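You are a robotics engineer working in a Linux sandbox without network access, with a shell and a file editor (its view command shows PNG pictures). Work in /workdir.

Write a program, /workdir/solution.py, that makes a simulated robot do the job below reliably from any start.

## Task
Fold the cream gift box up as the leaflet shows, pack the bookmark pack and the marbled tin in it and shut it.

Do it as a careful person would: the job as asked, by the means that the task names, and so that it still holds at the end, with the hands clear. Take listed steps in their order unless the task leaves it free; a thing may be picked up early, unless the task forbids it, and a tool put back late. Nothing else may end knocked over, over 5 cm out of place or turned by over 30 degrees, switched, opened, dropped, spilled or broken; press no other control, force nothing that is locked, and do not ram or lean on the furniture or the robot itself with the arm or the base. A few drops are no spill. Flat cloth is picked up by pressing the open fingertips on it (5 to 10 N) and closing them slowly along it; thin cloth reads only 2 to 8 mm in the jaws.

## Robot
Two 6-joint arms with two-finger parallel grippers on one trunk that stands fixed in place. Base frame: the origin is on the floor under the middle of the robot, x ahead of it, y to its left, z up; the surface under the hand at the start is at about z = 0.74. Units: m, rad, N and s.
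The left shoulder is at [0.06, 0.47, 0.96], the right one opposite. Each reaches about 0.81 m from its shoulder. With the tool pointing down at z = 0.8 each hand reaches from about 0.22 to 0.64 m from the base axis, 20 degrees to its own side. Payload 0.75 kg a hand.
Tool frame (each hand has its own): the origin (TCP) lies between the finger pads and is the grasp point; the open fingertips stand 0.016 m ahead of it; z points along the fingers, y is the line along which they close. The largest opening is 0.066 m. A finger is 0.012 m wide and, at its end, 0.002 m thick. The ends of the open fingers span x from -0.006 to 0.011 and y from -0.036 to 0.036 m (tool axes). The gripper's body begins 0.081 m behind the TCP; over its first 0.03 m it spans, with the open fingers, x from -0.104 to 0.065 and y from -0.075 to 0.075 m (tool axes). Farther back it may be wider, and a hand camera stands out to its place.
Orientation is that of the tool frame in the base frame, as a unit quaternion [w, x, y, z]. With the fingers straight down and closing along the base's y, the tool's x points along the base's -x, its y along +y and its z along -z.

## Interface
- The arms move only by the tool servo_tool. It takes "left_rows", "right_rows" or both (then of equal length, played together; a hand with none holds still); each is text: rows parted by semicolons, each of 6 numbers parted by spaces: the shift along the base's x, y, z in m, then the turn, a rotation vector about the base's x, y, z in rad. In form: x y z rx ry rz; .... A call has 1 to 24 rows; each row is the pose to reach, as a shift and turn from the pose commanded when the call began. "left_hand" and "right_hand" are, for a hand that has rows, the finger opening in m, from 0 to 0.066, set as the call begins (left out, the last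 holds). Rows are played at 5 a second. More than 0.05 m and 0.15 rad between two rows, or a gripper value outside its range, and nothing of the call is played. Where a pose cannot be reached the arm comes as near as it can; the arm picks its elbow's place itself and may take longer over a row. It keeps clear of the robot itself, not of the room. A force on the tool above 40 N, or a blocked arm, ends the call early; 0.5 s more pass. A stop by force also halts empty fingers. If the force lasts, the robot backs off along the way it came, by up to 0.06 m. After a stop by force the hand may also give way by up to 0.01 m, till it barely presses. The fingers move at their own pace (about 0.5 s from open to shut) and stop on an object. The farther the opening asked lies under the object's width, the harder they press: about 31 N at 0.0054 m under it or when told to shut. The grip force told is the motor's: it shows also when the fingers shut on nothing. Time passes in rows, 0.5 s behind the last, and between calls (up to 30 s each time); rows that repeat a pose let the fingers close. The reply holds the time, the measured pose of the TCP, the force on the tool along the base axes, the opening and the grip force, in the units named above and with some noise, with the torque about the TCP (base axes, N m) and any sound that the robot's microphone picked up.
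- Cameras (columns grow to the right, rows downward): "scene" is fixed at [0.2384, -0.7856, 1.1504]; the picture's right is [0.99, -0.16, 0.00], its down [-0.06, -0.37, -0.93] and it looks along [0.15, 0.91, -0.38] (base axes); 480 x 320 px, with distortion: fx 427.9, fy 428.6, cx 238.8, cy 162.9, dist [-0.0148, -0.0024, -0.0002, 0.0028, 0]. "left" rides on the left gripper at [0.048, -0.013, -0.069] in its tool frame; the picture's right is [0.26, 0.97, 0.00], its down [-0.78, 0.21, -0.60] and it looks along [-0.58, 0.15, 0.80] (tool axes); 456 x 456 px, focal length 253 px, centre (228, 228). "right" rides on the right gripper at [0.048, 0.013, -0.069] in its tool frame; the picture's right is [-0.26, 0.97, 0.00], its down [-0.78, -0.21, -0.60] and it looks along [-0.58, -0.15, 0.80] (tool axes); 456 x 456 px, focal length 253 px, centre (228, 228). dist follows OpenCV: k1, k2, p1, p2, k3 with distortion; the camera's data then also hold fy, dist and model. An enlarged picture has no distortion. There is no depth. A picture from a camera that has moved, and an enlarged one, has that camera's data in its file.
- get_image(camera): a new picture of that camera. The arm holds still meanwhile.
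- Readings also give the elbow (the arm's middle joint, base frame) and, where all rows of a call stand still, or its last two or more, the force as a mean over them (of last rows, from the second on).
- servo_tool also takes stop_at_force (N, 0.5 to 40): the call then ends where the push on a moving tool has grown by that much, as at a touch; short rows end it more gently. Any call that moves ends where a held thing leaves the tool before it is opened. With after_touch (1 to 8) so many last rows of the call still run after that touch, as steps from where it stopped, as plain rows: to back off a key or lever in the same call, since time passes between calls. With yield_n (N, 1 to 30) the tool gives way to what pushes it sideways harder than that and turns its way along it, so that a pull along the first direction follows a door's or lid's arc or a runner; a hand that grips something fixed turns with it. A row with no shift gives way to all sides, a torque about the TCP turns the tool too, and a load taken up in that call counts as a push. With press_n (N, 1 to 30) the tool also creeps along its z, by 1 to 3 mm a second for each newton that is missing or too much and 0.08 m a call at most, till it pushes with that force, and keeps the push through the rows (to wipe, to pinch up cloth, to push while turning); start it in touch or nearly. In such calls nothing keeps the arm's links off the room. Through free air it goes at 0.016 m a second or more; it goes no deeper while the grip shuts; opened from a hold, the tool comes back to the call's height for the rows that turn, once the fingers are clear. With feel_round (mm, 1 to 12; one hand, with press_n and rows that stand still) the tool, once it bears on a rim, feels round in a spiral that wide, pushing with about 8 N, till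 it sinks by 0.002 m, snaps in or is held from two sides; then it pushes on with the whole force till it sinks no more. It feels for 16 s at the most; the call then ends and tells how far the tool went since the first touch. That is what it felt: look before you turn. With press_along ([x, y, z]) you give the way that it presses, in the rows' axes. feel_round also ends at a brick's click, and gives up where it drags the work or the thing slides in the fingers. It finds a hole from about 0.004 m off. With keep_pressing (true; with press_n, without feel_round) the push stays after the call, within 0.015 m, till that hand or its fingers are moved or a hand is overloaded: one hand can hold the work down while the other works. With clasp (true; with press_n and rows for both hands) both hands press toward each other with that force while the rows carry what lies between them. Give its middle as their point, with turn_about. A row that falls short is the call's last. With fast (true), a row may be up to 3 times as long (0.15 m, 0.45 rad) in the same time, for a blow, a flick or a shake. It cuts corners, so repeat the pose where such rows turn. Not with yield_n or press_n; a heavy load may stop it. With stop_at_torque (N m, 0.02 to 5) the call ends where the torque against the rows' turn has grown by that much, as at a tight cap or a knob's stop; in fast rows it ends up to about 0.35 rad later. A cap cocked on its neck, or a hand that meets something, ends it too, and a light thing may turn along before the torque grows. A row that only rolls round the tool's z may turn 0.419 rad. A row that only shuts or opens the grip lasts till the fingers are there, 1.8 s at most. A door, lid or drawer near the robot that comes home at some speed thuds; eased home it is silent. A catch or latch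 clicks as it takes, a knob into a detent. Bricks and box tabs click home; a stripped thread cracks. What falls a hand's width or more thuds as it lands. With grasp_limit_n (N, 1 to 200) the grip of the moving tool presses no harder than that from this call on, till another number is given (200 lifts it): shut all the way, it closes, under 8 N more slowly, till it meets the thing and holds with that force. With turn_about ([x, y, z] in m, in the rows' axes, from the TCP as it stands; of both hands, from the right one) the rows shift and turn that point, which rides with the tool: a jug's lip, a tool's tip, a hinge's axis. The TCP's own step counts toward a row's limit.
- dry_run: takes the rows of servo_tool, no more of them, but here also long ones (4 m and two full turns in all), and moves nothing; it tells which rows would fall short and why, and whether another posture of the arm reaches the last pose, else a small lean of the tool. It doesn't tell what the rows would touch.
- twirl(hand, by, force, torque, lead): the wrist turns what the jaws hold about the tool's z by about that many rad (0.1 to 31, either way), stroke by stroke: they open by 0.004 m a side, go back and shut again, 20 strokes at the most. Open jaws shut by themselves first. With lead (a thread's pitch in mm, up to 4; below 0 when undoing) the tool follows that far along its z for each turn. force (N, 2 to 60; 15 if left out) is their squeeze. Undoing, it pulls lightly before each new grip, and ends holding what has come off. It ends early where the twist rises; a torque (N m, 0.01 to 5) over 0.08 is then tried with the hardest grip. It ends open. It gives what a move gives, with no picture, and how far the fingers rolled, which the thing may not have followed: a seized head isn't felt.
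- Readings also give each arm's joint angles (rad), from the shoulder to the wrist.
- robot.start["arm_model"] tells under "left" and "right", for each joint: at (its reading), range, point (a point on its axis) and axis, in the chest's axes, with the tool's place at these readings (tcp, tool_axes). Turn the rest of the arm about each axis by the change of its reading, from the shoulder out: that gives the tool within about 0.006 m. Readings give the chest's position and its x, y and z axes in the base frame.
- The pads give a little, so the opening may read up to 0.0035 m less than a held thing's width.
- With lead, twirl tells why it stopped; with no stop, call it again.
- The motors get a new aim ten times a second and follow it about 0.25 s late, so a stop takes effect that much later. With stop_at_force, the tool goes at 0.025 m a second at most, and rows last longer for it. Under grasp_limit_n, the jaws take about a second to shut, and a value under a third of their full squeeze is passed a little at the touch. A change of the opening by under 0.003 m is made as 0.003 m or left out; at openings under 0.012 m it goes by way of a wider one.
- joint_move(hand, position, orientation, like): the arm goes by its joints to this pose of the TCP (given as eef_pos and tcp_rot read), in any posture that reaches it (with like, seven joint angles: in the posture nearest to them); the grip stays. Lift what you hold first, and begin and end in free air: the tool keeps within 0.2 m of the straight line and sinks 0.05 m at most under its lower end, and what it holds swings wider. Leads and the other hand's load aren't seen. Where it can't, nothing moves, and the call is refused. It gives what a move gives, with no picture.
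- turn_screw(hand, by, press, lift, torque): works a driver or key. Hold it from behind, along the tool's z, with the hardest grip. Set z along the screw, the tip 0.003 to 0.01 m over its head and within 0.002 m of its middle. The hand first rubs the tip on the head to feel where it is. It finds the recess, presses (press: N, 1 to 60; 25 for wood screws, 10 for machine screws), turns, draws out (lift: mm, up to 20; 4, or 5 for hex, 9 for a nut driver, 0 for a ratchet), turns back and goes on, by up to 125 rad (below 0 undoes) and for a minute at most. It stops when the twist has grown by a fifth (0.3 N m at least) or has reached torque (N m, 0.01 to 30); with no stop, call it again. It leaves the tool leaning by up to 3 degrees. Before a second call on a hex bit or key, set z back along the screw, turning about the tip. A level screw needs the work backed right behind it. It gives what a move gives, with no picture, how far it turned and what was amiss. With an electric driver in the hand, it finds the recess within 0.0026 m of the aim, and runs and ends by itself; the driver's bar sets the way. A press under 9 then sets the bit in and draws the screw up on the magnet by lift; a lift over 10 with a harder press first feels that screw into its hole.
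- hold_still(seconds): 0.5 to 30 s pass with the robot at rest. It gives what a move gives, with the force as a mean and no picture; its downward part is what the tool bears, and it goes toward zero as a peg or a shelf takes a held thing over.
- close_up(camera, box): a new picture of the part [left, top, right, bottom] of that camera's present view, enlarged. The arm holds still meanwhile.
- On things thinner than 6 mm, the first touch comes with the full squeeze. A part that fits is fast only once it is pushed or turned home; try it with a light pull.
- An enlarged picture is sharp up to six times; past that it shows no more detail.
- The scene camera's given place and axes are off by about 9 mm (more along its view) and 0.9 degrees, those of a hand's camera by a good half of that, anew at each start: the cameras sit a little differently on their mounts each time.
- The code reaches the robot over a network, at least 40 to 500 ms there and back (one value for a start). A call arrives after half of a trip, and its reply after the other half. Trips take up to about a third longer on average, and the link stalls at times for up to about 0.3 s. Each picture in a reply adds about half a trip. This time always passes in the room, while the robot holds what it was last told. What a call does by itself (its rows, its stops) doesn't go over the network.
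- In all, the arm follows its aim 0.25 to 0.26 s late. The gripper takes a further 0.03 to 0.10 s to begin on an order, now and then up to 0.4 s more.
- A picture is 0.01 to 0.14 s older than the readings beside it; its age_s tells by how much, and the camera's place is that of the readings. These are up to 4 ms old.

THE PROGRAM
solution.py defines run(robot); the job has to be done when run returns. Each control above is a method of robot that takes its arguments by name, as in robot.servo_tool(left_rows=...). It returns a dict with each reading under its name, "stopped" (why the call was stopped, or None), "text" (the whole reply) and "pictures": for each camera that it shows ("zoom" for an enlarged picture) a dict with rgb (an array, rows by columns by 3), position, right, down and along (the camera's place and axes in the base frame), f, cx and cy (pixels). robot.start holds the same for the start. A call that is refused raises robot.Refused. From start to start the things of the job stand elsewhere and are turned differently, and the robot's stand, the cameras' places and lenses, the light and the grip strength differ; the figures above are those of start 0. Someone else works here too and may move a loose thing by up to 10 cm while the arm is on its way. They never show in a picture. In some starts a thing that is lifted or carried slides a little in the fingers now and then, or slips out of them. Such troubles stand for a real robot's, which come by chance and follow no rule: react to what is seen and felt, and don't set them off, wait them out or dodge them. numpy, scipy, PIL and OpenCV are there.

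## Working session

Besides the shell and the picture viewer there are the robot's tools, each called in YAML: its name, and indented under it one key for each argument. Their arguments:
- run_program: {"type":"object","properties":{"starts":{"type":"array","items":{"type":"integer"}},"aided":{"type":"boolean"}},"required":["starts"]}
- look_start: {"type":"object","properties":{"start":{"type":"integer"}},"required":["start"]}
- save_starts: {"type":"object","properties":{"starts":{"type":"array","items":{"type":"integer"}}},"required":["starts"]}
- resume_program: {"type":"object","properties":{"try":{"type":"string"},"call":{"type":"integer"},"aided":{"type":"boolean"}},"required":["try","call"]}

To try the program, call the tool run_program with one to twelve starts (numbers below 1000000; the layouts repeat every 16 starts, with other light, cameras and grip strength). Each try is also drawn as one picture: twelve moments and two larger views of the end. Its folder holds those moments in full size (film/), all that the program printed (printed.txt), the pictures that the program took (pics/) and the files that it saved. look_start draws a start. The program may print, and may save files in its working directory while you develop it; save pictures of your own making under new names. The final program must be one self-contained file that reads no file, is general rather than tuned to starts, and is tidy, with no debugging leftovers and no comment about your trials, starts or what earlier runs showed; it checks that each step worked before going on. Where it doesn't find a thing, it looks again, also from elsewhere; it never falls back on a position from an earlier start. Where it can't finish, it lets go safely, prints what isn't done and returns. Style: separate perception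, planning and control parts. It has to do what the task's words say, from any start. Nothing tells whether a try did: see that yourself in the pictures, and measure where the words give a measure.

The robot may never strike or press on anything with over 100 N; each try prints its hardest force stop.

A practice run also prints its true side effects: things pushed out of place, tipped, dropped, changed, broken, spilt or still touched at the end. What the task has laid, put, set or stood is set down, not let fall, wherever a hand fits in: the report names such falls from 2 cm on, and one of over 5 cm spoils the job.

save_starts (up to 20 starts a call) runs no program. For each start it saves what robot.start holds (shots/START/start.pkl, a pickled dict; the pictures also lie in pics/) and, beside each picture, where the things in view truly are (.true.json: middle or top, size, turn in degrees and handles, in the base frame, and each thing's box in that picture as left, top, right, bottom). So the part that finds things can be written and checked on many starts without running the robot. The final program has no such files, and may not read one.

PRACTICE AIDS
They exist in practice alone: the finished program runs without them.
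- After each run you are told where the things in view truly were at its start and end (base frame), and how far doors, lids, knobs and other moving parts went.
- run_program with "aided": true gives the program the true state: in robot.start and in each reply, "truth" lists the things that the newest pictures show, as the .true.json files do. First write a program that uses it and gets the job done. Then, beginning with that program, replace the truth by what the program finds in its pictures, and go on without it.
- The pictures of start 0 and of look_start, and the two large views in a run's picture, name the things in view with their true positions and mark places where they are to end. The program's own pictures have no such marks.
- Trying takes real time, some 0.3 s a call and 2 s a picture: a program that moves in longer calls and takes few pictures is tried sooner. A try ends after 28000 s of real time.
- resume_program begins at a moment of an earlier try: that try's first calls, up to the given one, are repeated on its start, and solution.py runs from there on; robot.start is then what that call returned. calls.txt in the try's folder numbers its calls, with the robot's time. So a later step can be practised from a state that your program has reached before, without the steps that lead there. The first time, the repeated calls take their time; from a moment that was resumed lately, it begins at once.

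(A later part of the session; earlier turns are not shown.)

View /workdir/runs/058_start0/film.png

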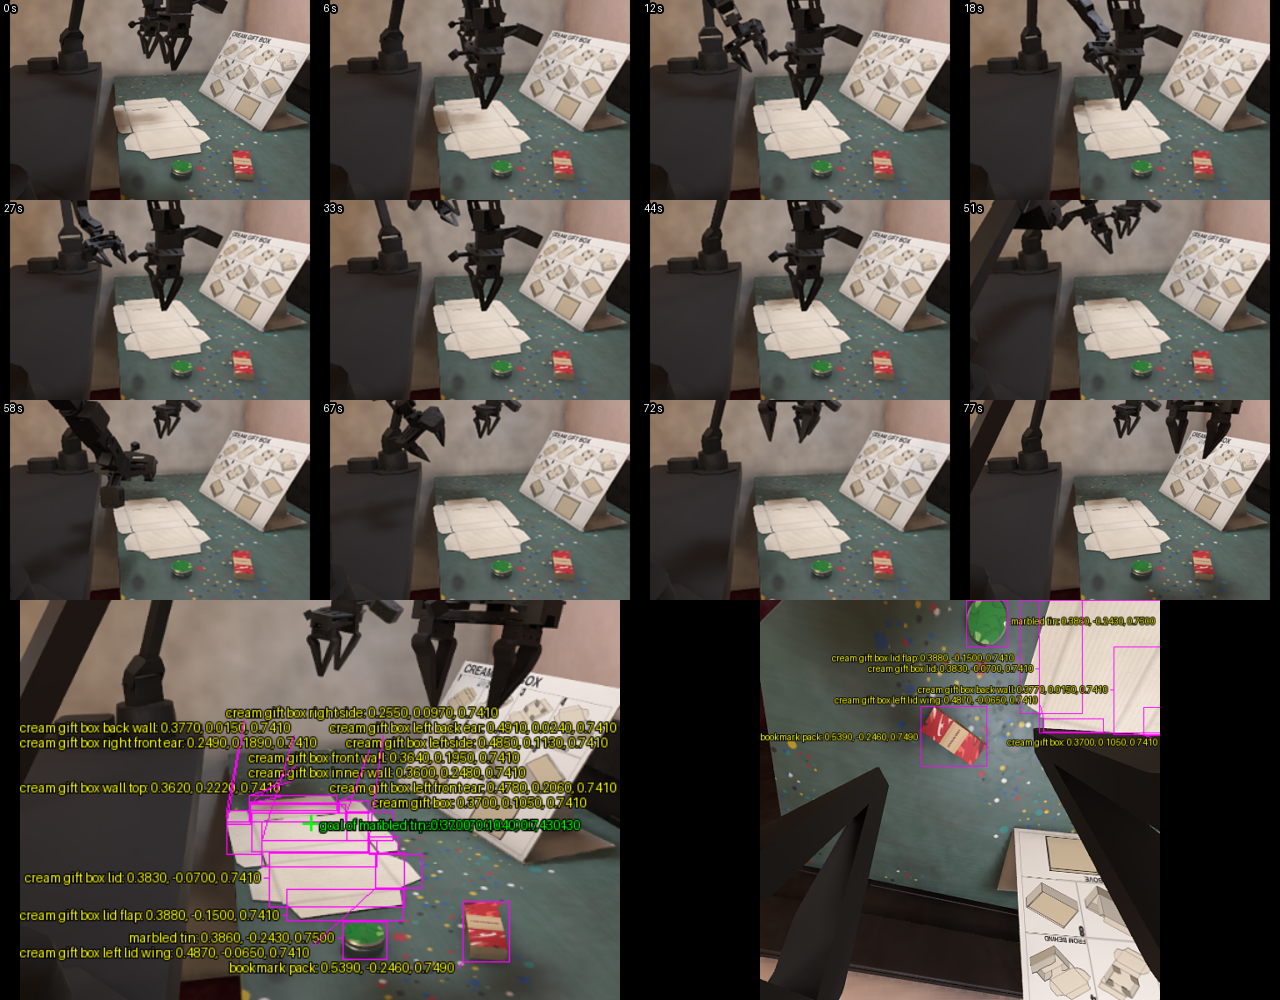

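```bash
cd /workdir && ls && wc -l src/*.py dev/*.py && cat tools/build.sh
```

```text
__pycache__
dev
pics
runs
shots
solution.py
src
start0
tmp
tools
   177 src/a_geometry.py
   166 src/b_shapes.py
   355 src/c_perception.py
   328 src/d_planning.py
   219 src/e_control.py
    62 src/f_watch.py
    57 src/g_skills.py
    60 dev/base0.py
   180 dev/ctl1.py
    14 dev/e1.py
    16 dev/e10.py
    22 dev/e11.py
    23 dev/e12.py
    10 dev/e13.py
    25 dev/e14.py
    23 dev/e15.py
    23 dev/e15_lock.py
    20 dev/e16.py
    10 dev/e17.py
    18 dev/e18.py
    30 dev/e19.py
    15 dev/e2.py
    23 dev/e20.py
    30 dev/e21.py
    29 dev/e22.py
    29 dev/e23.py
    23 dev/e24.py
    38 dev/e25.py
    17 dev/e26.py
    27 dev/e27.py
     9 dev/e28.py
    14 dev/e29.py
    19 dev/e3.py
    41 dev/e4.py
    23 dev/e5.py
    20 dev/e6.py
    15 dev/e7.py
    23 dev/e8.py
    19 dev/e9.py
    73 dev/fit0.py
    24 dev/h0.py
    31 dev/kin0.py
    21 dev/kin1.py
   375 dev/prim.py
    34 dev/v.py
  2810 total
#!/bin/bash
# usage: tools/build.sh [dev files...]  (none = final program)
cd /workdir; cat src/[a-z]_*.py "$@" > solution.py; python3 -m py_compile solution.py
```

```bash
cd /workdir && cat src/a_geometry.py src/b_shapes.py
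```

```text
"""Folds the gift box, packs the bookmark pack and the tin in it, and shuts it.

Lengths are in mm and forces in N. Joint angles are in rad, all other angles in degrees.
A spot is (x, y, yaw) on the table. In the box's own frame x runs along the front wall,
y from the front wall to the lid and z up from the table.

The parts: geometry, shapes of the things, perception, planning, control, skills, the job.
"""
import itertools
import re
from collections import namedtuple

import cv2
import numpy as np
from scipy import ndimage
from scipy.optimize import least_squares
from scipy.spatial.transform import Rotation


class Trouble(Exception):
    """A step did not go as planned."""


# ======================================================================================
# Geometry
# ======================================================================================

DEG = np.pi / 180
UP = np.array([0., 0., 1.])
TABLE = 740.
HANDS = ('left', 'right')
SHOULDER = {'left': np.array([60., 470., 960.]), 'right': np.array([60., -470., 960.])}
UPPER_ARM = np.array([59.55, 0., 300.])
FOREARM = 300.
WRIST_TO_TCP = 199.8
TIP = np.array([2.5, 0., 16.])  # between the fingertips, in the tool frame
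WIDE = 66.

# Balls (x, y, z, radius) that fill the hand, in the tool frame.
HAND_BALLS = np.array([(2, 25, 0, 16), (2, -25, 0, 16), (0, 30, -45, 30), (0, -30, -45, 30),
                       (0, 55, -100, 22), (0, -55, -100, 22), (-80, 0, -105, 26),
                       (45, 0, -90, 24), (0, 0, -140, 45), (0, 0, -200, 45)], float)


def sind(angle):
    return np.sin(angle * DEG)


def cosd(angle):
    return np.cos(angle * DEG)


def heading(angle):
    return np.array([cosd(angle), sind(angle)])


def wrapped(angle):
    return (angle + 180) % 360 - 180


def unit(vector):
    return vector / np.maximum(np.linalg.norm(vector, axis=-1, keepdims=True), 1e-9)


def rotation(vector):
    return Rotation.from_rotvec(vector).as_matrix()


def rotvec(matrix):
    return Rotation.from_matrix(matrix).as_rotvec()


def about(axis, radians):
    """Rotation matrices about coordinate axis 0, 1 or 2."""
    i, j = (axis + 1) % 3, (axis + 2) % 3
    matrix = np.zeros(np.shape(radians) + (3, 3))
    matrix[..., axis, axis] = 1
    matrix[..., i, i] = matrix[..., j, j] = np.cos(radians)
    matrix[..., j, i] = np.sin(radians)
    matrix[..., i, j] = -np.sin(radians)
    return matrix


def frame_of(spot):
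    """Axes and origin of one spot or of many."""
    spot = np.asarray(spot, float)
    return about(2, spot[..., 2] * DEG), spot * [1, 1, 0] + TABLE * UP


def to_world(spot, points):
    axes, origin = frame_of(spot)
    return np.atleast_2d(points) @ np.swapaxes(axes, -1, -2) + origin[..., None, :]


def to_local(spot, points):
    axes, origin = frame_of(spot)
    return (points - origin) @ axes


def grid(*axes):
    return np.stack(np.meshgrid(*axes, indexing='ij'), -1).reshape(-1, len(axes)).astype(float)


def arm_frames(hand, joints):
    """The TCP, the tool's axes, and each joint's axis and a point on it."""
    turns = list(itertools.accumulate(map(about, (2, 1, 1, 2, 1, 2), joints), np.matmul))
    shoulder = SHOULDER[hand]
    elbow = shoulder + turns[1] @ UPPER_ARM
    wrist = elbow + FOREARM * turns[2][:, 2]
    axes = np.array([turn[:, k] for turn, k in zip(turns, (2, 1, 1, 2, 1, 2))])
    pivots = np.array([shoulder, shoulder, elbow, wrist, wrist, wrist])
    return wrist + WRIST_TO_TCP * turns[5][:, 2], turns[5], axes, pivots


def tool_pose(hand, joints):
    return arm_frames(hand, joints)[:2]


def joints_for(hand, tcp, turn):
    """Joint angles, elbow up, for one tool pose or for many."""
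    x, y, z = np.moveaxis(tcp - WRIST_TO_TCP * turn[..., 2] - SHOULDER[hand], -1, 0)
    upper, crank = np.linalg.norm(UPPER_ARM), np.arctan2(UPPER_ARM[0], UPPER_ARM[2])
    bend = np.arccos(np.clip((x * x + y * y + z * z - upper ** 2 - FOREARM ** 2)
                             / (2 * upper * FOREARM), -1, 1))
    waist = np.arctan2(y, x)
    shoulder = (np.arctan2(np.hypot(x, y), z) - crank
                - np.arctan2(FOREARM * np.sin(bend), upper + FOREARM * np.cos(bend)))
    elbow = bend + crank
    rest = np.swapaxes(about(2, waist) @ about(1, shoulder + elbow), -1, -2) @ turn
    return np.stack([waist, shoulder, elbow, np.arctan2(rest[..., 1, 2], rest[..., 0, 2]),
                     np.arccos(np.clip(rest[..., 2, 2], -1, 1)),
                     np.arctan2(rest[..., 2, 1], -rest[..., 2, 0])], -1)


def hand_turn(closing, lean=(0, 0)):
    """Fingers down and closing along a level direction, the wrist leaning over by `lean`."""
    across = np.array([closing[0], closing[1], 0.])
    upright = np.stack([np.cross(across, -UP), across, -UP], 1)
    return rotation(np.cross(UP, [lean[0], lean[1], 0.]) * DEG) @ upright


class Aim(namedtuple('Aim', 'tip turn force torque')):
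    """A goal for a hand: the point between the fingertips, the tool's axes, and the force
    and the torque about the TCP (N m) that the hand is to exert there."""

    @property
    def tcp(self):
        return self.tip - self.turn @ TIP

    def shifted(self, shift):
        return self._replace(tip=self.tip + shift)

    def raised(self, height):
        return aim(self.tip + height * UP, self.turn)

    def at(self, spot):
        axes, origin = frame_of(spot)
        return Aim(axes @ self.tip + origin, axes @ self.turn, axes @ self.force, axes @ self.torque)

    def toward(self, other, part):
        turn = rotation(rotvec(other.turn @ self.turn.T) * part) @ self.turn
        mix = lambda a, b: a + (b - a) * part
        return Aim(mix(self.tip, other.tip), turn, mix(self.force, other.force),
                   mix(self.torque, other.torque))


def aim(point, turn, finger=0., push=(0, 0, 0)):
    """Puts on `point` the fingertip that lies `finger` off the middle, along the closing axis."""
    push = np.asarray(push, float)
    lever = turn @ (TIP + [0, finger, 0]) / 1000
    return Aim(np.asarray(point, float) - finger * turn[:, 1], turn, push, np.cross(lever, push))


def aim_of_tool(tcp, turn):
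    return aim(tcp + turn @ TIP, turn)


# ======================================================================================
# Shapes of the things
# ======================================================================================

CARD = 2.8  # thickness
HALF_WIDTH, HALF_DEPTH, WALL = 91.5, 66.6, 47.1
RIM, INNER, LID, FLAP = 6.7, 44., 122.9, 39.2
EAR_CREASE, WING_CREASE = 63.2, 87.
BLANK_MIDDLE = np.array([0., 55., 0.])

# Usual colours of the surfaces. Card turns from SHADED to LIT as it faces up.
COLOURS = {'table': (84, 100, 95), 'card': (205, 192, 178), 'shaded': (125, 98, 70),
           'cut': (70, 55, 40), 'print': (105, 120, 185), 'red': (190, 75, 75),
           'band': (195, 165, 130), 'green': (55, 125, 60), 'glare': (170, 205, 180),
           'metal': (50, 58, 52)}


def colour_code(rgb):
    """Brightness and two hues, such that light and colour cast only add a constant."""
    red, green, blue = np.moveaxis(np.log(np.asarray(rgb, np.float32) + 12), -1, 0)
    return np.stack([red, 3 * (red - green), 1.5 * (blue - green)], -1)


class Slab:
    """A convex outline with a thickness: one rigid piece of a thing."""

    def __init__(self, part, outline, low=0., high=CARD, looks=('card', 'card', 'cut'), creases=()):
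        corners = np.array(outline, float)
        self.part = part
        sides = np.roll(corners, -1, 0) - corners
        normals = unit(sides[:, ::-1] * [1, -1])
        normals *= np.sign(np.sum(normals * (corners - corners.mean(0)), 1))[:, None]
        self.normals = np.vstack([UP, -UP, np.c_[normals, np.zeros(len(corners))]])
        self.levels = np.r_[high, -low, np.sum(normals * corners, 1)]
        faces = list(looks[:2]) + ['card' if k in creases else looks[2] for k in range(len(corners))]
        self.codes = colour_code([COLOURS[face] for face in faces])
        self.is_card = np.array([face == 'card' for face in faces])
        self.corners = np.c_[corners, np.full(len(corners), high)]
        points, tangents = [], []
        for corner, side in zip(corners, sides):
            count = int(round(np.linalg.norm(side) / 7))
            for k, z in itertools.product(range(count), (low, high) if high - low > 1 else (high,)):
                points.append([*(corner + side * (k + .5) / count), z])
                tangents.append([*unit(side), 0])
        self.points, self.tangents = np.array(points), np.array(tangents)

    def first_hit(self, eye, rays):
        """For rays in the slab's own frame: how far off it is met (or inf), and on which face."""
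        slope = rays @ self.normals.T
        reach = (self.levels - self.normals @ eye) / np.where(abs(slope) < 1e-9, 1e-9, slope)
        entries = np.where(slope < 0, reach, -np.inf)
        entry, leaving = entries.max(1), np.where(slope >= 0, reach, np.inf).min(1)
        return np.where((entry > 0) & (entry < leaving), entry, np.inf), entries.argmax(1)


def mirrored(*right_half):
    return list(right_half) + [(-x, y) for x, y in reversed(right_half)]


def band(half_width, near, far):
    return mirrored((half_width, near), (half_width, far))


Crease = namedtuple('Crease', 'parent point outward')


def box_pieces():
    """The blank's creases and slabs, as it lies flat."""
    creases = {'front': Crease('base', (0, -HALF_DEPTH), (0, -1)),
               'rim': Crease('front', (0, -113.7), (0, -1)),
               'inner': Crease('rim', (0, -120.4), (0, -1)),
               'back': Crease('base', (0, HALF_DEPTH), (0, 1)),
               'lid': Crease('back', (0, 113.6), (0, 1)),
               'flap': Crease('lid', (0, 236.5), (0, 1))}
    slabs = [Slab('base', band(HALF_WIDTH, -HALF_DEPTH, HALF_DEPTH), creases=range(4)),
             Slab('front', band(HALF_WIDTH, -65.5, -114.5), creases=(1, 3)),
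             Slab('rim', band(88, -112.6, -121.5), creases=(1, 3)),
             Slab('inner', mirrored((88, -119.6), (85, -164.3)), creases=(3,)),
             Slab('back', band(HALF_WIDTH, 65.5, 113.6), creases=(1, 3)),
             Slab('lid', band(88, 112.5, 237), looks=('card', 'print', 'card')),
             Slab('flap', mirrored((82, 235.5), (70.5, 275.7)), creases=(3,))]
    for side, sign in (('near', -1), ('far', 1)):
        flip = lambda *corners: [(sign * x, y) for x, y in corners]
        wall, wing = side + ' side', side + ' wing'
        front_ear, back_ear = side + ' front ear', side + ' back ear'
        creases.update({wall: Crease('base', (sign * HALF_WIDTH, 0), (sign, 0)),
                        front_ear: Crease(wall, (0, -EAR_CREASE), (0, -1)),
                        back_ear: Crease(wall, (0, EAR_CREASE), (0, 1)),
                        wing: Crease('lid', (sign * WING_CREASE, 185), (sign, 0))})
        slabs += [
            Slab(wall, flip((90.4, -63.2), (138.7, -63.2), (138.7, 63.2), (90.4, 63.2)), creases=(0, 2, 3)),
            Slab(front_ear, flip((94, -62), (136.4, -62), (136.4, -103), (125.5, -122.2), (94, -122.2)),
                 creases=(0,)),
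            Slab(back_ear, flip((94, 62), (136.4, 62), (136.4, 98), (126, 116.7), (94, 116.7)), creases=(0,)),
            Slab(wing, flip((87, 231), (87, 120.5), (94, 120.5), (110, 133), (126, 165), (126, 217)),
                 creases=(0,)),
            Slab('inner', flip((32, -163), (67, -163), (65, -167.4), (34, -167.4))),
            Slab('base', flip((32, -61.7), (68.5, -61.7), (68.5, -57), (32, -57)), CARD, CARD + .1,
                 ('table',) * 3)]
    return creases, slabs


class Thing:
    """Slabs joined by creases. `values` holds the spot and then each crease's angle;
    `doubts` holds how far each of them may be off."""

    def __init__(self, name, slabs, creases=()):
        self.name, self.slabs, self.creases = name, slabs, dict(creases)
        self.index = {crease: 3 + k for k, crease in enumerate(self.creases)}
        self.values = np.zeros(3 + len(self.creases))
        self.doubts = np.r_[100., 100., 100., np.full(len(self.creases), .1)]

    @property
    def spot(self):
        return self.values[:3].copy()

    def __getitem__(self, crease):
        return self.values[self.index[crease]]

    def expect(self, crease, angle, doubt):
        self.values[self.index[crease]], self.doubts[self.index[crease]] = angle, doubt

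    def frames(self, values=None):
        """Axes and origin of each slab."""
        values = self.values if values is None else values
        parts = {'base': frame_of(values[:3])}
        for (name, crease), angle in zip(self.creases.items(), values[3:]):
            axes, origin = parts[crease.parent]
            x, y = crease.outward
            turn = about(0, y * angle * DEG) if y else about(1, -x * angle * DEG)
            pivot = np.array([*crease.point, CARD / 2])
            parts[name] = axes @ turn, origin + axes @ (pivot - turn @ pivot)
        return [parts[slab.part] for slab in self.slabs]

    def corners(self):
        """The slabs' corners in the thing's own frame."""
        frames = self.frames(np.r_[0, 0, 0, self.values[3:]])
        return np.vstack([slab.corners @ axes.T + origin - TABLE * UP
                          for slab, (axes, origin) in zip(self.slabs, frames)])


class Item(Thing):
    """A rigid thing to pack. Its width lies along its x."""

    def __init__(self, name, width, length, height, slabs):
        super().__init__(name, slabs)
        self.width, self.length, self.height = width, length, height
        self.is_round = width == length


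def make_box():
    creases, slabs = box_pieces()
    return Thing('box', slabs, creases)


def make_pack():
    return Item('bookmark pack', 42, 100, 18,
                [Slab('base', band(21, -50, 50), 0, 18, ('red', 'shaded', 'shaded')),
                 Slab('base', band(21, -15, 15), 18, 18.1, ('band',) * 3)])


def make_tin(look='green'):
    outline = [25.7 * heading(angle) for angle in range(0, 360, 18)]
    return Item('tin', 51, 51, 20, [Slab('base', outline, 0, 20, (look, look, 'metal'))])
```

```bash
cd /workdir && cat src/c_perception.py
```

```text
# ======================================================================================
# Perception
# ======================================================================================

TABLE_CODE, SHADED_CODE = colour_code([COLOURS['table'], COLOURS['shaded']])

# The corners of one finger, in the tool frame, with y counted from its inner face.
FINGER = np.array([(x, y, z) for z, x_range, thickness in ((17, (-4, 9), 3), (-20, (-18, 23), 18),
                                                           (-50, (-30, 35), 30))
                   for x in x_range for y in (-1, thickness)], float)


class Camera:
    """A pinhole. The columns of `axes` are the picture's right, its down and the line of sight."""

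    def __init__(self, position, axes, focal=250., centre=(0., 0.)):
        self.position, self.axes, self.focal, self.centre = position, axes, focal, np.array(centre)

    def project(self, points):
        seen = (points - self.position) @ self.axes
        depth = np.where(seen[..., 2:] > 5, seen[..., 2:], np.nan)
        return self.centre + self.focal * seen[..., :2] / depth

    def rays(self, pixels):
        return unit(np.c_[(pixels - self.centre) / self.focal, np.ones(len(pixels))]) @ self.axes.T

    def moved(self, twist):
        return Camera(self.position + twist[:3], rotation(twist[3:]) @ self.axes, self.focal, self.centre)


def stated_camera(picture):
    """The camera of a picture, placed as the robot reads it."""
    left, _, right = np.linalg.svd(np.array([picture['right'], picture['down'], picture['along']]).T)
    return Camera(1000 * np.array(picture['position']), left @ right, picture['f'],
                  (picture['cx'] - .5, picture['cy'] - .5))


class View:
    """A picture, its camera, and which of its pixels the robot itself hides."""

    def __init__(self, picture, camera):
        self.camera = camera
        self.code = colour_code(picture['rgb'])
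        self.hidden = np.zeros(self.code.shape[:2], np.uint8)
        self.blurred = {}

    def hide_fingers(self, tcp, turn, opening):
        for sign in (1, -1):
            pixels = self.camera.project((FINGER + [0, opening / 2, 0]) * [1, sign, 1] @ turn.T + tcp)
            pixels = pixels[np.isfinite(pixels[:, 0])].astype(np.int32)
            cv2.fillConvexPoly(self.hidden, cv2.convexHull(pixels), 1)

    def hide_balls(self, centres, radii):
        depths = (centres - self.camera.position) @ self.camera.axes[:, 2]
        for pixel, radius, depth in zip(self.camera.project(centres), radii, depths):
            if depth > radius:
                cv2.circle(self.hidden, tuple(int(v) for v in pixel), int(self.camera.focal * radius / depth), 1, -1)

    def colours(self, pixels, blur):
        """Colour codes at a two-dimensional array of pixels; NaN where nothing is seen."""
        blur = round(2 * blur) / 2 + .2
        if blur not in self.blurred:
            self.blurred[blur] = cv2.GaussianBlur(self.code, (0, 0), blur)
            self.blurred[blur][cv2.dilate(self.hidden, np.ones((int(2 * blur) + 3,) * 2)) > 0] = np.nan
        pixels = np.clip(np.nan_to_num(pixels, nan=-9), -9, 9999).astype(np.float32)
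        return cv2.remap(self.blurred[blur], pixels, None, cv2.INTER_LINEAR, borderValue=(np.nan,) * 3)


def render(pieces, eye, rays):
    """How far each ray gets among the (slab, frame) pieces, and the colour code that it meets."""
    depths, codes = np.full(len(rays), np.inf), np.tile(TABLE_CODE, (len(rays), 1))
    for slab, (axes, origin) in pieces:
        depth, face = slab.first_hit((eye - origin) @ axes, rays @ axes)
        nearer = depth < depths
        shade = slab.is_card * np.clip(1 - 1.2 * slab.normals @ axes[2], 0, 1)
        palette = slab.codes + shade[:, None] * (SHADED_CODE - slab.codes)
        depths[nearer], codes[nearer] = depth[nearer], palette[face[nearer]]
    return depths, codes


class Edges:
    """The points on a thing's edges at which a camera should see a change of colour, `reach`
    pixels to either side."""

    def __init__(self, thing, values, camera, reach, others=()):
        frames = thing.frames(values)
        pieces = list(zip(thing.slabs, frames))
        pieces += [piece for other in others for piece in zip(other.slabs, other.frames())]
        self.thing, self.chosen = thing, slice(None)
        points = self.points_at(values)
        tangents = np.vstack([slab.tangents @ axes.T for slab, (axes, _) in zip(thing.slabs, frames)])
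        pixels = camera.project(points)
        runs = np.nan_to_num(camera.project(points + tangents) - pixels)
        pixels, normals = np.nan_to_num(pixels), unit(runs[:, ::-1] * [1, -1])
        probes = np.vstack([pixels, pixels - reach * normals, pixels + reach * normals])
        depths, codes = render(pieces, camera.position, camera.rays(probes))
        distances = np.linalg.norm(points - camera.position, axis=1)
        contrast = np.subtract(*np.split(codes, 3)[1:])
        strength = np.linalg.norm(contrast, axis=1)
        foreshortening = np.linalg.norm(runs, axis=1) * distances / camera.focal
        self.chosen = (depths[:len(points)] > distances - 1.5) & (strength > .25) & (foreshortening > .3)
        parts = np.concatenate([[slab.part] * len(slab.points) for slab in thing.slabs])
        self.points, self.pixels, self.normals, self.parts, self.strength, self.contrast = (
            array[self.chosen] for array in (points, pixels, normals, parts, strength, unit(contrast)))

    def points_at(self, values):
        return np.vstack([slab.points @ axes.T + origin for slab, (axes, origin)
                          in zip(self.thing.slabs, self.thing.frames(values))])[self.chosen]

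    def responses(self, view, offsets, reach):
        """How much of the expected change of colour shows at each offset across each edge."""
        if not len(self.points):
            return np.zeros((0, len(offsets)))
        side = lambda shift: view.colours(
            self.pixels[:, None] + (offsets + shift)[:, None] * self.normals[:, None], reach * .4)
        change = np.einsum('nok,nk->no', side(-reach) - side(reach), self.contrast)
        return change / self.strength[:, None]


def evidence(responses):
    """Edges that show count for a guess, edges that are missing count against it."""
    return np.nansum(np.clip(responses, -.3, .8) - .2, -1)


class Template:
    """Pairs of points to either side of a thing's edges, for coarse searches in steps of `step`."""

    def __init__(self, thing, values, eye, step, most, others=()):
        self.step, self.middle = step, to_world(values[:3], [0, 0, 0])[0]
        sight = unit(self.middle - eye)
        right = unit(np.cross(sight, [0, 1, 0]))
        camera = Camera(eye, np.stack([right, np.cross(sight, right), sight], 1), np.linalg.norm(self.middle - eye))
        edges = Edges(thing, values, camera, .8 * step, others)
        sparse = slice(None, None, 1 + len(edges.points) // most)
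        rays = [camera.rays(edges.pixels + sign * .8 * step * edges.normals) for sign in (-1, 1)]
        self.sides = [(eye + ray * (edges.points[:, 2:] - eye[2]) / ray[:, 2:])[sparse] for ray in rays]
        self.expected = (edges.contrast / edges.strength[:, None])[sparse]

    def best(self, guesses, place, views):
        """The guess that the pictures bear out best. `place` moves points as guesses say."""
        scores = np.zeros(len(guesses))
        for start in range(0, len(guesses), 4000):
            chunk = slice(start, start + 4000)
            sides = [place(guesses[chunk], side) for side in self.sides]
            for view in views:
                blur = .35 * self.step * view.camera.focal / np.linalg.norm(self.middle - view.camera.position)
                first, second = (view.colours(view.camera.project(side), blur) for side in sides)
                scores[chunk] += evidence(np.einsum('snk,nk->sn', first - second, self.expected))
        return guesses[scores.argmax()]


def steps_up_to(limit, size):
    return size * np.arange(-np.ceil(limit / size), np.ceil(limit / size) + 1)


def search_spot(thing, values, views, span, turn_span, step, others=()):
    """The best spot within `span` and `turn_span` of the given one."""
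    eye = views[0].camera.position if span < 150 else to_world(values[:3], 600 * UP)[0]
    template = Template(thing, values, eye, step, 200 if span > 50 else 600, others)
    shifts = steps_up_to(span, step)
    turns = steps_up_to(turn_span, step / DEG / np.linalg.norm(thing.corners(), axis=1).max())
    place = lambda spots, points: to_world(spots, to_local(values[:3], points))
    return template.best(values[:3] + grid(shifts, shifts, turns), place, views)


def search_camera(thing, view, span):
    """The camera, turned by up to `span` about each of its axes so that the thing shows best."""
    eye = view.camera.position
    template = Template(thing, thing.values, eye, 8, 200)
    turns = steps_up_to(span * DEG, 7 / np.linalg.norm(template.middle - eye))
    guesses = grid(turns, turns, steps_up_to(span * DEG, 2 * DEG)) @ view.camera.axes.T
    best = template.best(guesses, lambda turns, points: eye + (points - eye) @ rotation(turns), [view])
    return view.camera.moved(np.r_[0, 0, 0, best])


def search_angle(thing, values, crease, view, others):
    """The angle of one crease, within its doubt, that the picture bears out best."""
    k = thing.index[crease]
    angles = thing.values[k] + np.arange(-2.5 * thing.doubts[k], 2.5 * thing.doubts[k] + 1, 2.5)
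    scores = []
    for angle in angles[angles > -3]:
        edges = Edges(thing, np.r_[values[:k], angle, values[k + 1:]], view.camera, 2, others)
        best = np.max(edges.responses(view, np.arange(-2., 2.5), 2), 1)
        scores.append(evidence(best - .15) - .5 * ((angle - thing.values[k]) / thing.doubts[k]) ** 2)
    return angles[angles > -3][np.argmax(scores)]


Fit = namedtuple('Fit', 'values doubts camera camera_covariance seen matched')


def refine(thing, values, view, camera_doubts, radii, others=()):
    """Draws the thing's edges onto those of the picture, by moving the thing and the camera as
    far as their doubts allow. `radii` tells how many pixels off to look, round by round."""
    count = len(values)
    prior = np.r_[thing.values, np.zeros(6)]
    firmness = np.r_[thing.doubts, camera_doubts] ** -2.
    state = np.r_[values, np.zeros(6)]
    for radius in radii:
        camera = view.camera.moved(state[count:])
        reach = max(1.5, radius / 3)
        edges = Edges(thing, state[:count], camera, reach, others)
        offsets = np.arange(-radius - .5, radius + .6, .5)
        responses = edges.responses(view, offsets, reach)
        seen = np.isfinite(responses[:, abs(offsets) <= 2.5]).all(1)
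        responses = np.nan_to_num(responses)
        peaks = 1 + np.argmax((responses * np.exp(-.5 * (offsets / radius) ** 2))[:, 1:-1], 1)
        before, peak, after = (responses[np.arange(len(peaks)), peaks + k] for k in (-1, 0, 1))
        found = offsets[peaks] + .25 * np.clip((after - before) / np.maximum(2 * peak - before - after, 1e-3), -1, 1)
        trust = seen * np.clip(2.5 * peak - .3, 0, 1) * np.minimum(edges.strength, 1)
        across = lambda shift: np.sum((camera.project(edges.points + shift) - edges.pixels) * edges.normals, 1)
        gradient = np.nan_to_num(np.stack([across(axis) for axis in np.eye(3)], 1))
        motions = [edges.points_at(state[:count] + change) - edges.points for change in .1 * np.eye(count)]
        jacobian = np.c_[np.einsum('pnk,nk->np', 10 * np.array(motions), gradient), -gradient,
                         -np.cross(edges.points - camera.position, gradient)]
        change, scale = np.zeros(count + 6), max(.8, radius / 3)
        for _ in range(6):
            misfit = found - jacobian @ change
            weights = trust / (1 + (misfit / scale) ** 2) ** 2 / (2 * scale) ** 2
            covariance = np.linalg.inv(jacobian.T @ (jacobian * weights[:, None]) + np.diag(firmness))
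            change = covariance @ (jacobian.T @ (weights * found) + firmness * (prior - state))
        state += change
    matched = seen & (peak > .25) & (abs(misfit) < 1.3)
    return Fit(state[:count], np.sqrt(np.diag(covariance))[:count], view.camera.moved(state[count:]),
               covariance[count:, count:], edges.parts[seen], edges.parts[matched])


def quality(fit):
    """The share of the edges in view that were found where the fit puts them."""
    return len(fit.matched) / (len(fit.seen) + 8)


CALIBRATED = np.array([.3, .3, 1., .002, .002, .001])
UNCALIBRATED = np.array([15., 15., 15., .08, .08, .08])


def locate(thing, view, span, others=()):
    """Fits a thing that lies within `span` of its last spot to a calibrated picture."""
    values = thing.values.copy()
    turns = 0 if getattr(thing, 'is_round', False) else 1
    turn_span = min(span * (.3 if thing.creases else 1), 90)
    if span > 25:
        values[:3] = search_spot(thing, values, [view], span, turns * turn_span, 10, others)
        span, turn_span = 10, 4 if thing.creases else 12
    values[:3] = search_spot(thing, values, [view], span, turns * turn_span, 3, others)
    for crease, k in thing.index.items():
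        if thing.doubts[k] > 2.5:
            values[k] = search_angle(thing, values, crease, view, others)
    return refine(thing, values, view, CALIBRATED, (5, 3, 2, 2), others)


class HandEye:
    """Where a hand and its camera truly are: constant offsets of the joints and of the camera
    on its mount, learnt from pictures of the flat blank."""

    SPREAD = np.r_[.02, .02, .02, .04, .04, .07, 4., 4., 4., .01, .01, .01]
    NOISE = np.diag([.6, .6, .6, .002, .002, .002]) ** 2

    def __init__(self, hand, tcp, turn, camera):
        self.hand, self.offsets = hand, np.zeros(12)
        self.mount = (camera.position - tcp) @ turn, turn.T @ camera.axes

    def joints_of(self, stated):
        turn = stated.axes @ self.mount[1].T
        return joints_for(self.hand, stated.position - turn @ self.mount[0], turn)

    def tool(self, joints):
        return tool_pose(self.hand, joints + self.offsets[:6])

    def camera(self, joints, offsets=None):
        offsets = self.offsets if offsets is None else offsets
        tcp, turn = tool_pose(self.hand, joints + offsets[:6])
        return tcp + turn @ (self.mount[0] + offsets[6:9]), turn @ rotation(offsets[9:]) @ self.mount[1]


class Calibration:
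    """Finds both hands' offsets, and the spots at which the blank lay, from all its sightings."""

    def __init__(self, eyes):
        self.eyes, self.spots, self.sightings = eyes, [], []

    def count(self, hand):
        return sum(sighting[0] == hand for sighting in self.sightings)

    def add(self, hand, joints, fit):
        """Takes in where the camera was found to be, from the blank at its latest spot."""
        axes, origin = frame_of(fit.values[:3])
        whitening = np.linalg.inv(np.linalg.cholesky(fit.camera_covariance + HandEye.NOISE))
        self.sightings.append((hand, joints, len(self.spots) - 1, whitening,
                               (fit.camera.position - origin) @ axes, axes.T @ fit.camera.axes))
        start = np.concatenate([self.eyes[hand].offsets for hand in HANDS] + self.spots)
        solution = least_squares(self._misfits, start, args=(start[24:],), x_scale='jac', loss='soft_l1', f_scale=2).x
        self.eyes['left'].offsets, self.eyes['right'].offsets = solution[:12], solution[12:24]
        self.spots = list(solution[24:].reshape(-1, 3))

    def _misfits(self, state, spots):
        misfits = [state[:24] / np.tile(HandEye.SPREAD, 2), (state[24:] - spots) / 100]
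        for hand, joints, k, whitening, position, axes in self.sightings:
            offsets = state[:12] if hand == 'left' else state[12:24]
            due_position, due_axes = self.eyes[hand].camera(joints, offsets)
            turn, origin = frame_of(state[24 + 3 * k:27 + 3 * k])
            misfits.append(whitening @ np.r_[origin + turn @ position - due_position,
                                             rotvec(turn @ axes @ due_axes.T)])
        return np.concatenate(misfits)


class TableMap:
    """Where the table top lies bare, and where something stands on it or beside it."""

    CELL, CORNER, SHAPE = 8., np.array([120., -640.]), (100, 170)

    def __init__(self, sightings, covered):
        """`sightings` pairs each view with the things that lay in it; `covered` are things
        that are taken to have table under them."""
        cells = self.CORNER + self.CELL * grid(*map(range, self.SHAPE))
        cells = np.c_[cells, np.full(len(cells), TABLE)]
        bare, other = np.zeros((2, len(cells)))
        for view, things in sightings:
            rays = unit(cells - view.camera.position)
            pieces = [piece for thing in things for piece in zip(thing.slabs, thing.frames())]
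            screened = np.isfinite(render(pieces, view.camera.position, rays)[0])
            colours = view.colours(view.camera.project(cells)[:, None], 1.5)[:, 0]
            near_blank = ndimage.binary_dilation(screened.reshape(self.SHAPE), iterations=6).ravel()
            screened = ndimage.binary_dilation(screened.reshape(self.SHAPE)).ravel()
            seen = np.isfinite(colours[:, 0]) & ~screened & (rays[:, 2] < -.45)
            if np.sum(seen & near_blank) > 30:
                usual = np.quantile(colours[seen & near_blank, 1], .3)
                alike = colours[:, 1] < usual + .25
                bare += seen & alike
                other += seen & ~alike
        under = [render(zip(thing.slabs, thing.frames()), to_world(thing.spot, 5000 * UP)[0],
                        unit(cells - to_world(thing.spot, 5000 * UP)[0]))[0] < np.inf for thing in covered]
        table = (2 * bare > other) | (np.any(under, 0) & (other == 0))
        table = ndimage.median_filter(table.reshape(self.SHAPE), 3)
        table = ndimage.binary_fill_holes(ndimage.binary_closing(table, iterations=3))
        table = ndimage.binary_opening(table, iterations=3)
        patches, _ = ndimage.label(table)
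        self.table = patches == 1 + np.argmax(np.bincount(patches[table])[1:])
        in_front = (np.cumsum(self.table, 0) == 0) & self.table.any(0)
        self.standing = ~self.table & ~in_front
        depth = lambda area: self.CELL * (ndimage.distance_transform_edt(area) - ndimage.distance_transform_edt(~area))
        self._support, self._clearance = depth(self.table), depth(~self.standing)

    def _read(self, field, points):
        index = np.moveaxis((points[..., :2] - self.CORNER) / self.CELL, -1, 0)
        return ndimage.map_coordinates(field, index, order=1, mode='nearest')

    def support(self, points):
        """How far inside the table's edges the points lie."""
        return self._read(self._support, points)

    def clearance(self, points):
        """How far the points lie from anything that stands."""
        return self._read(self._clearance, points)
```

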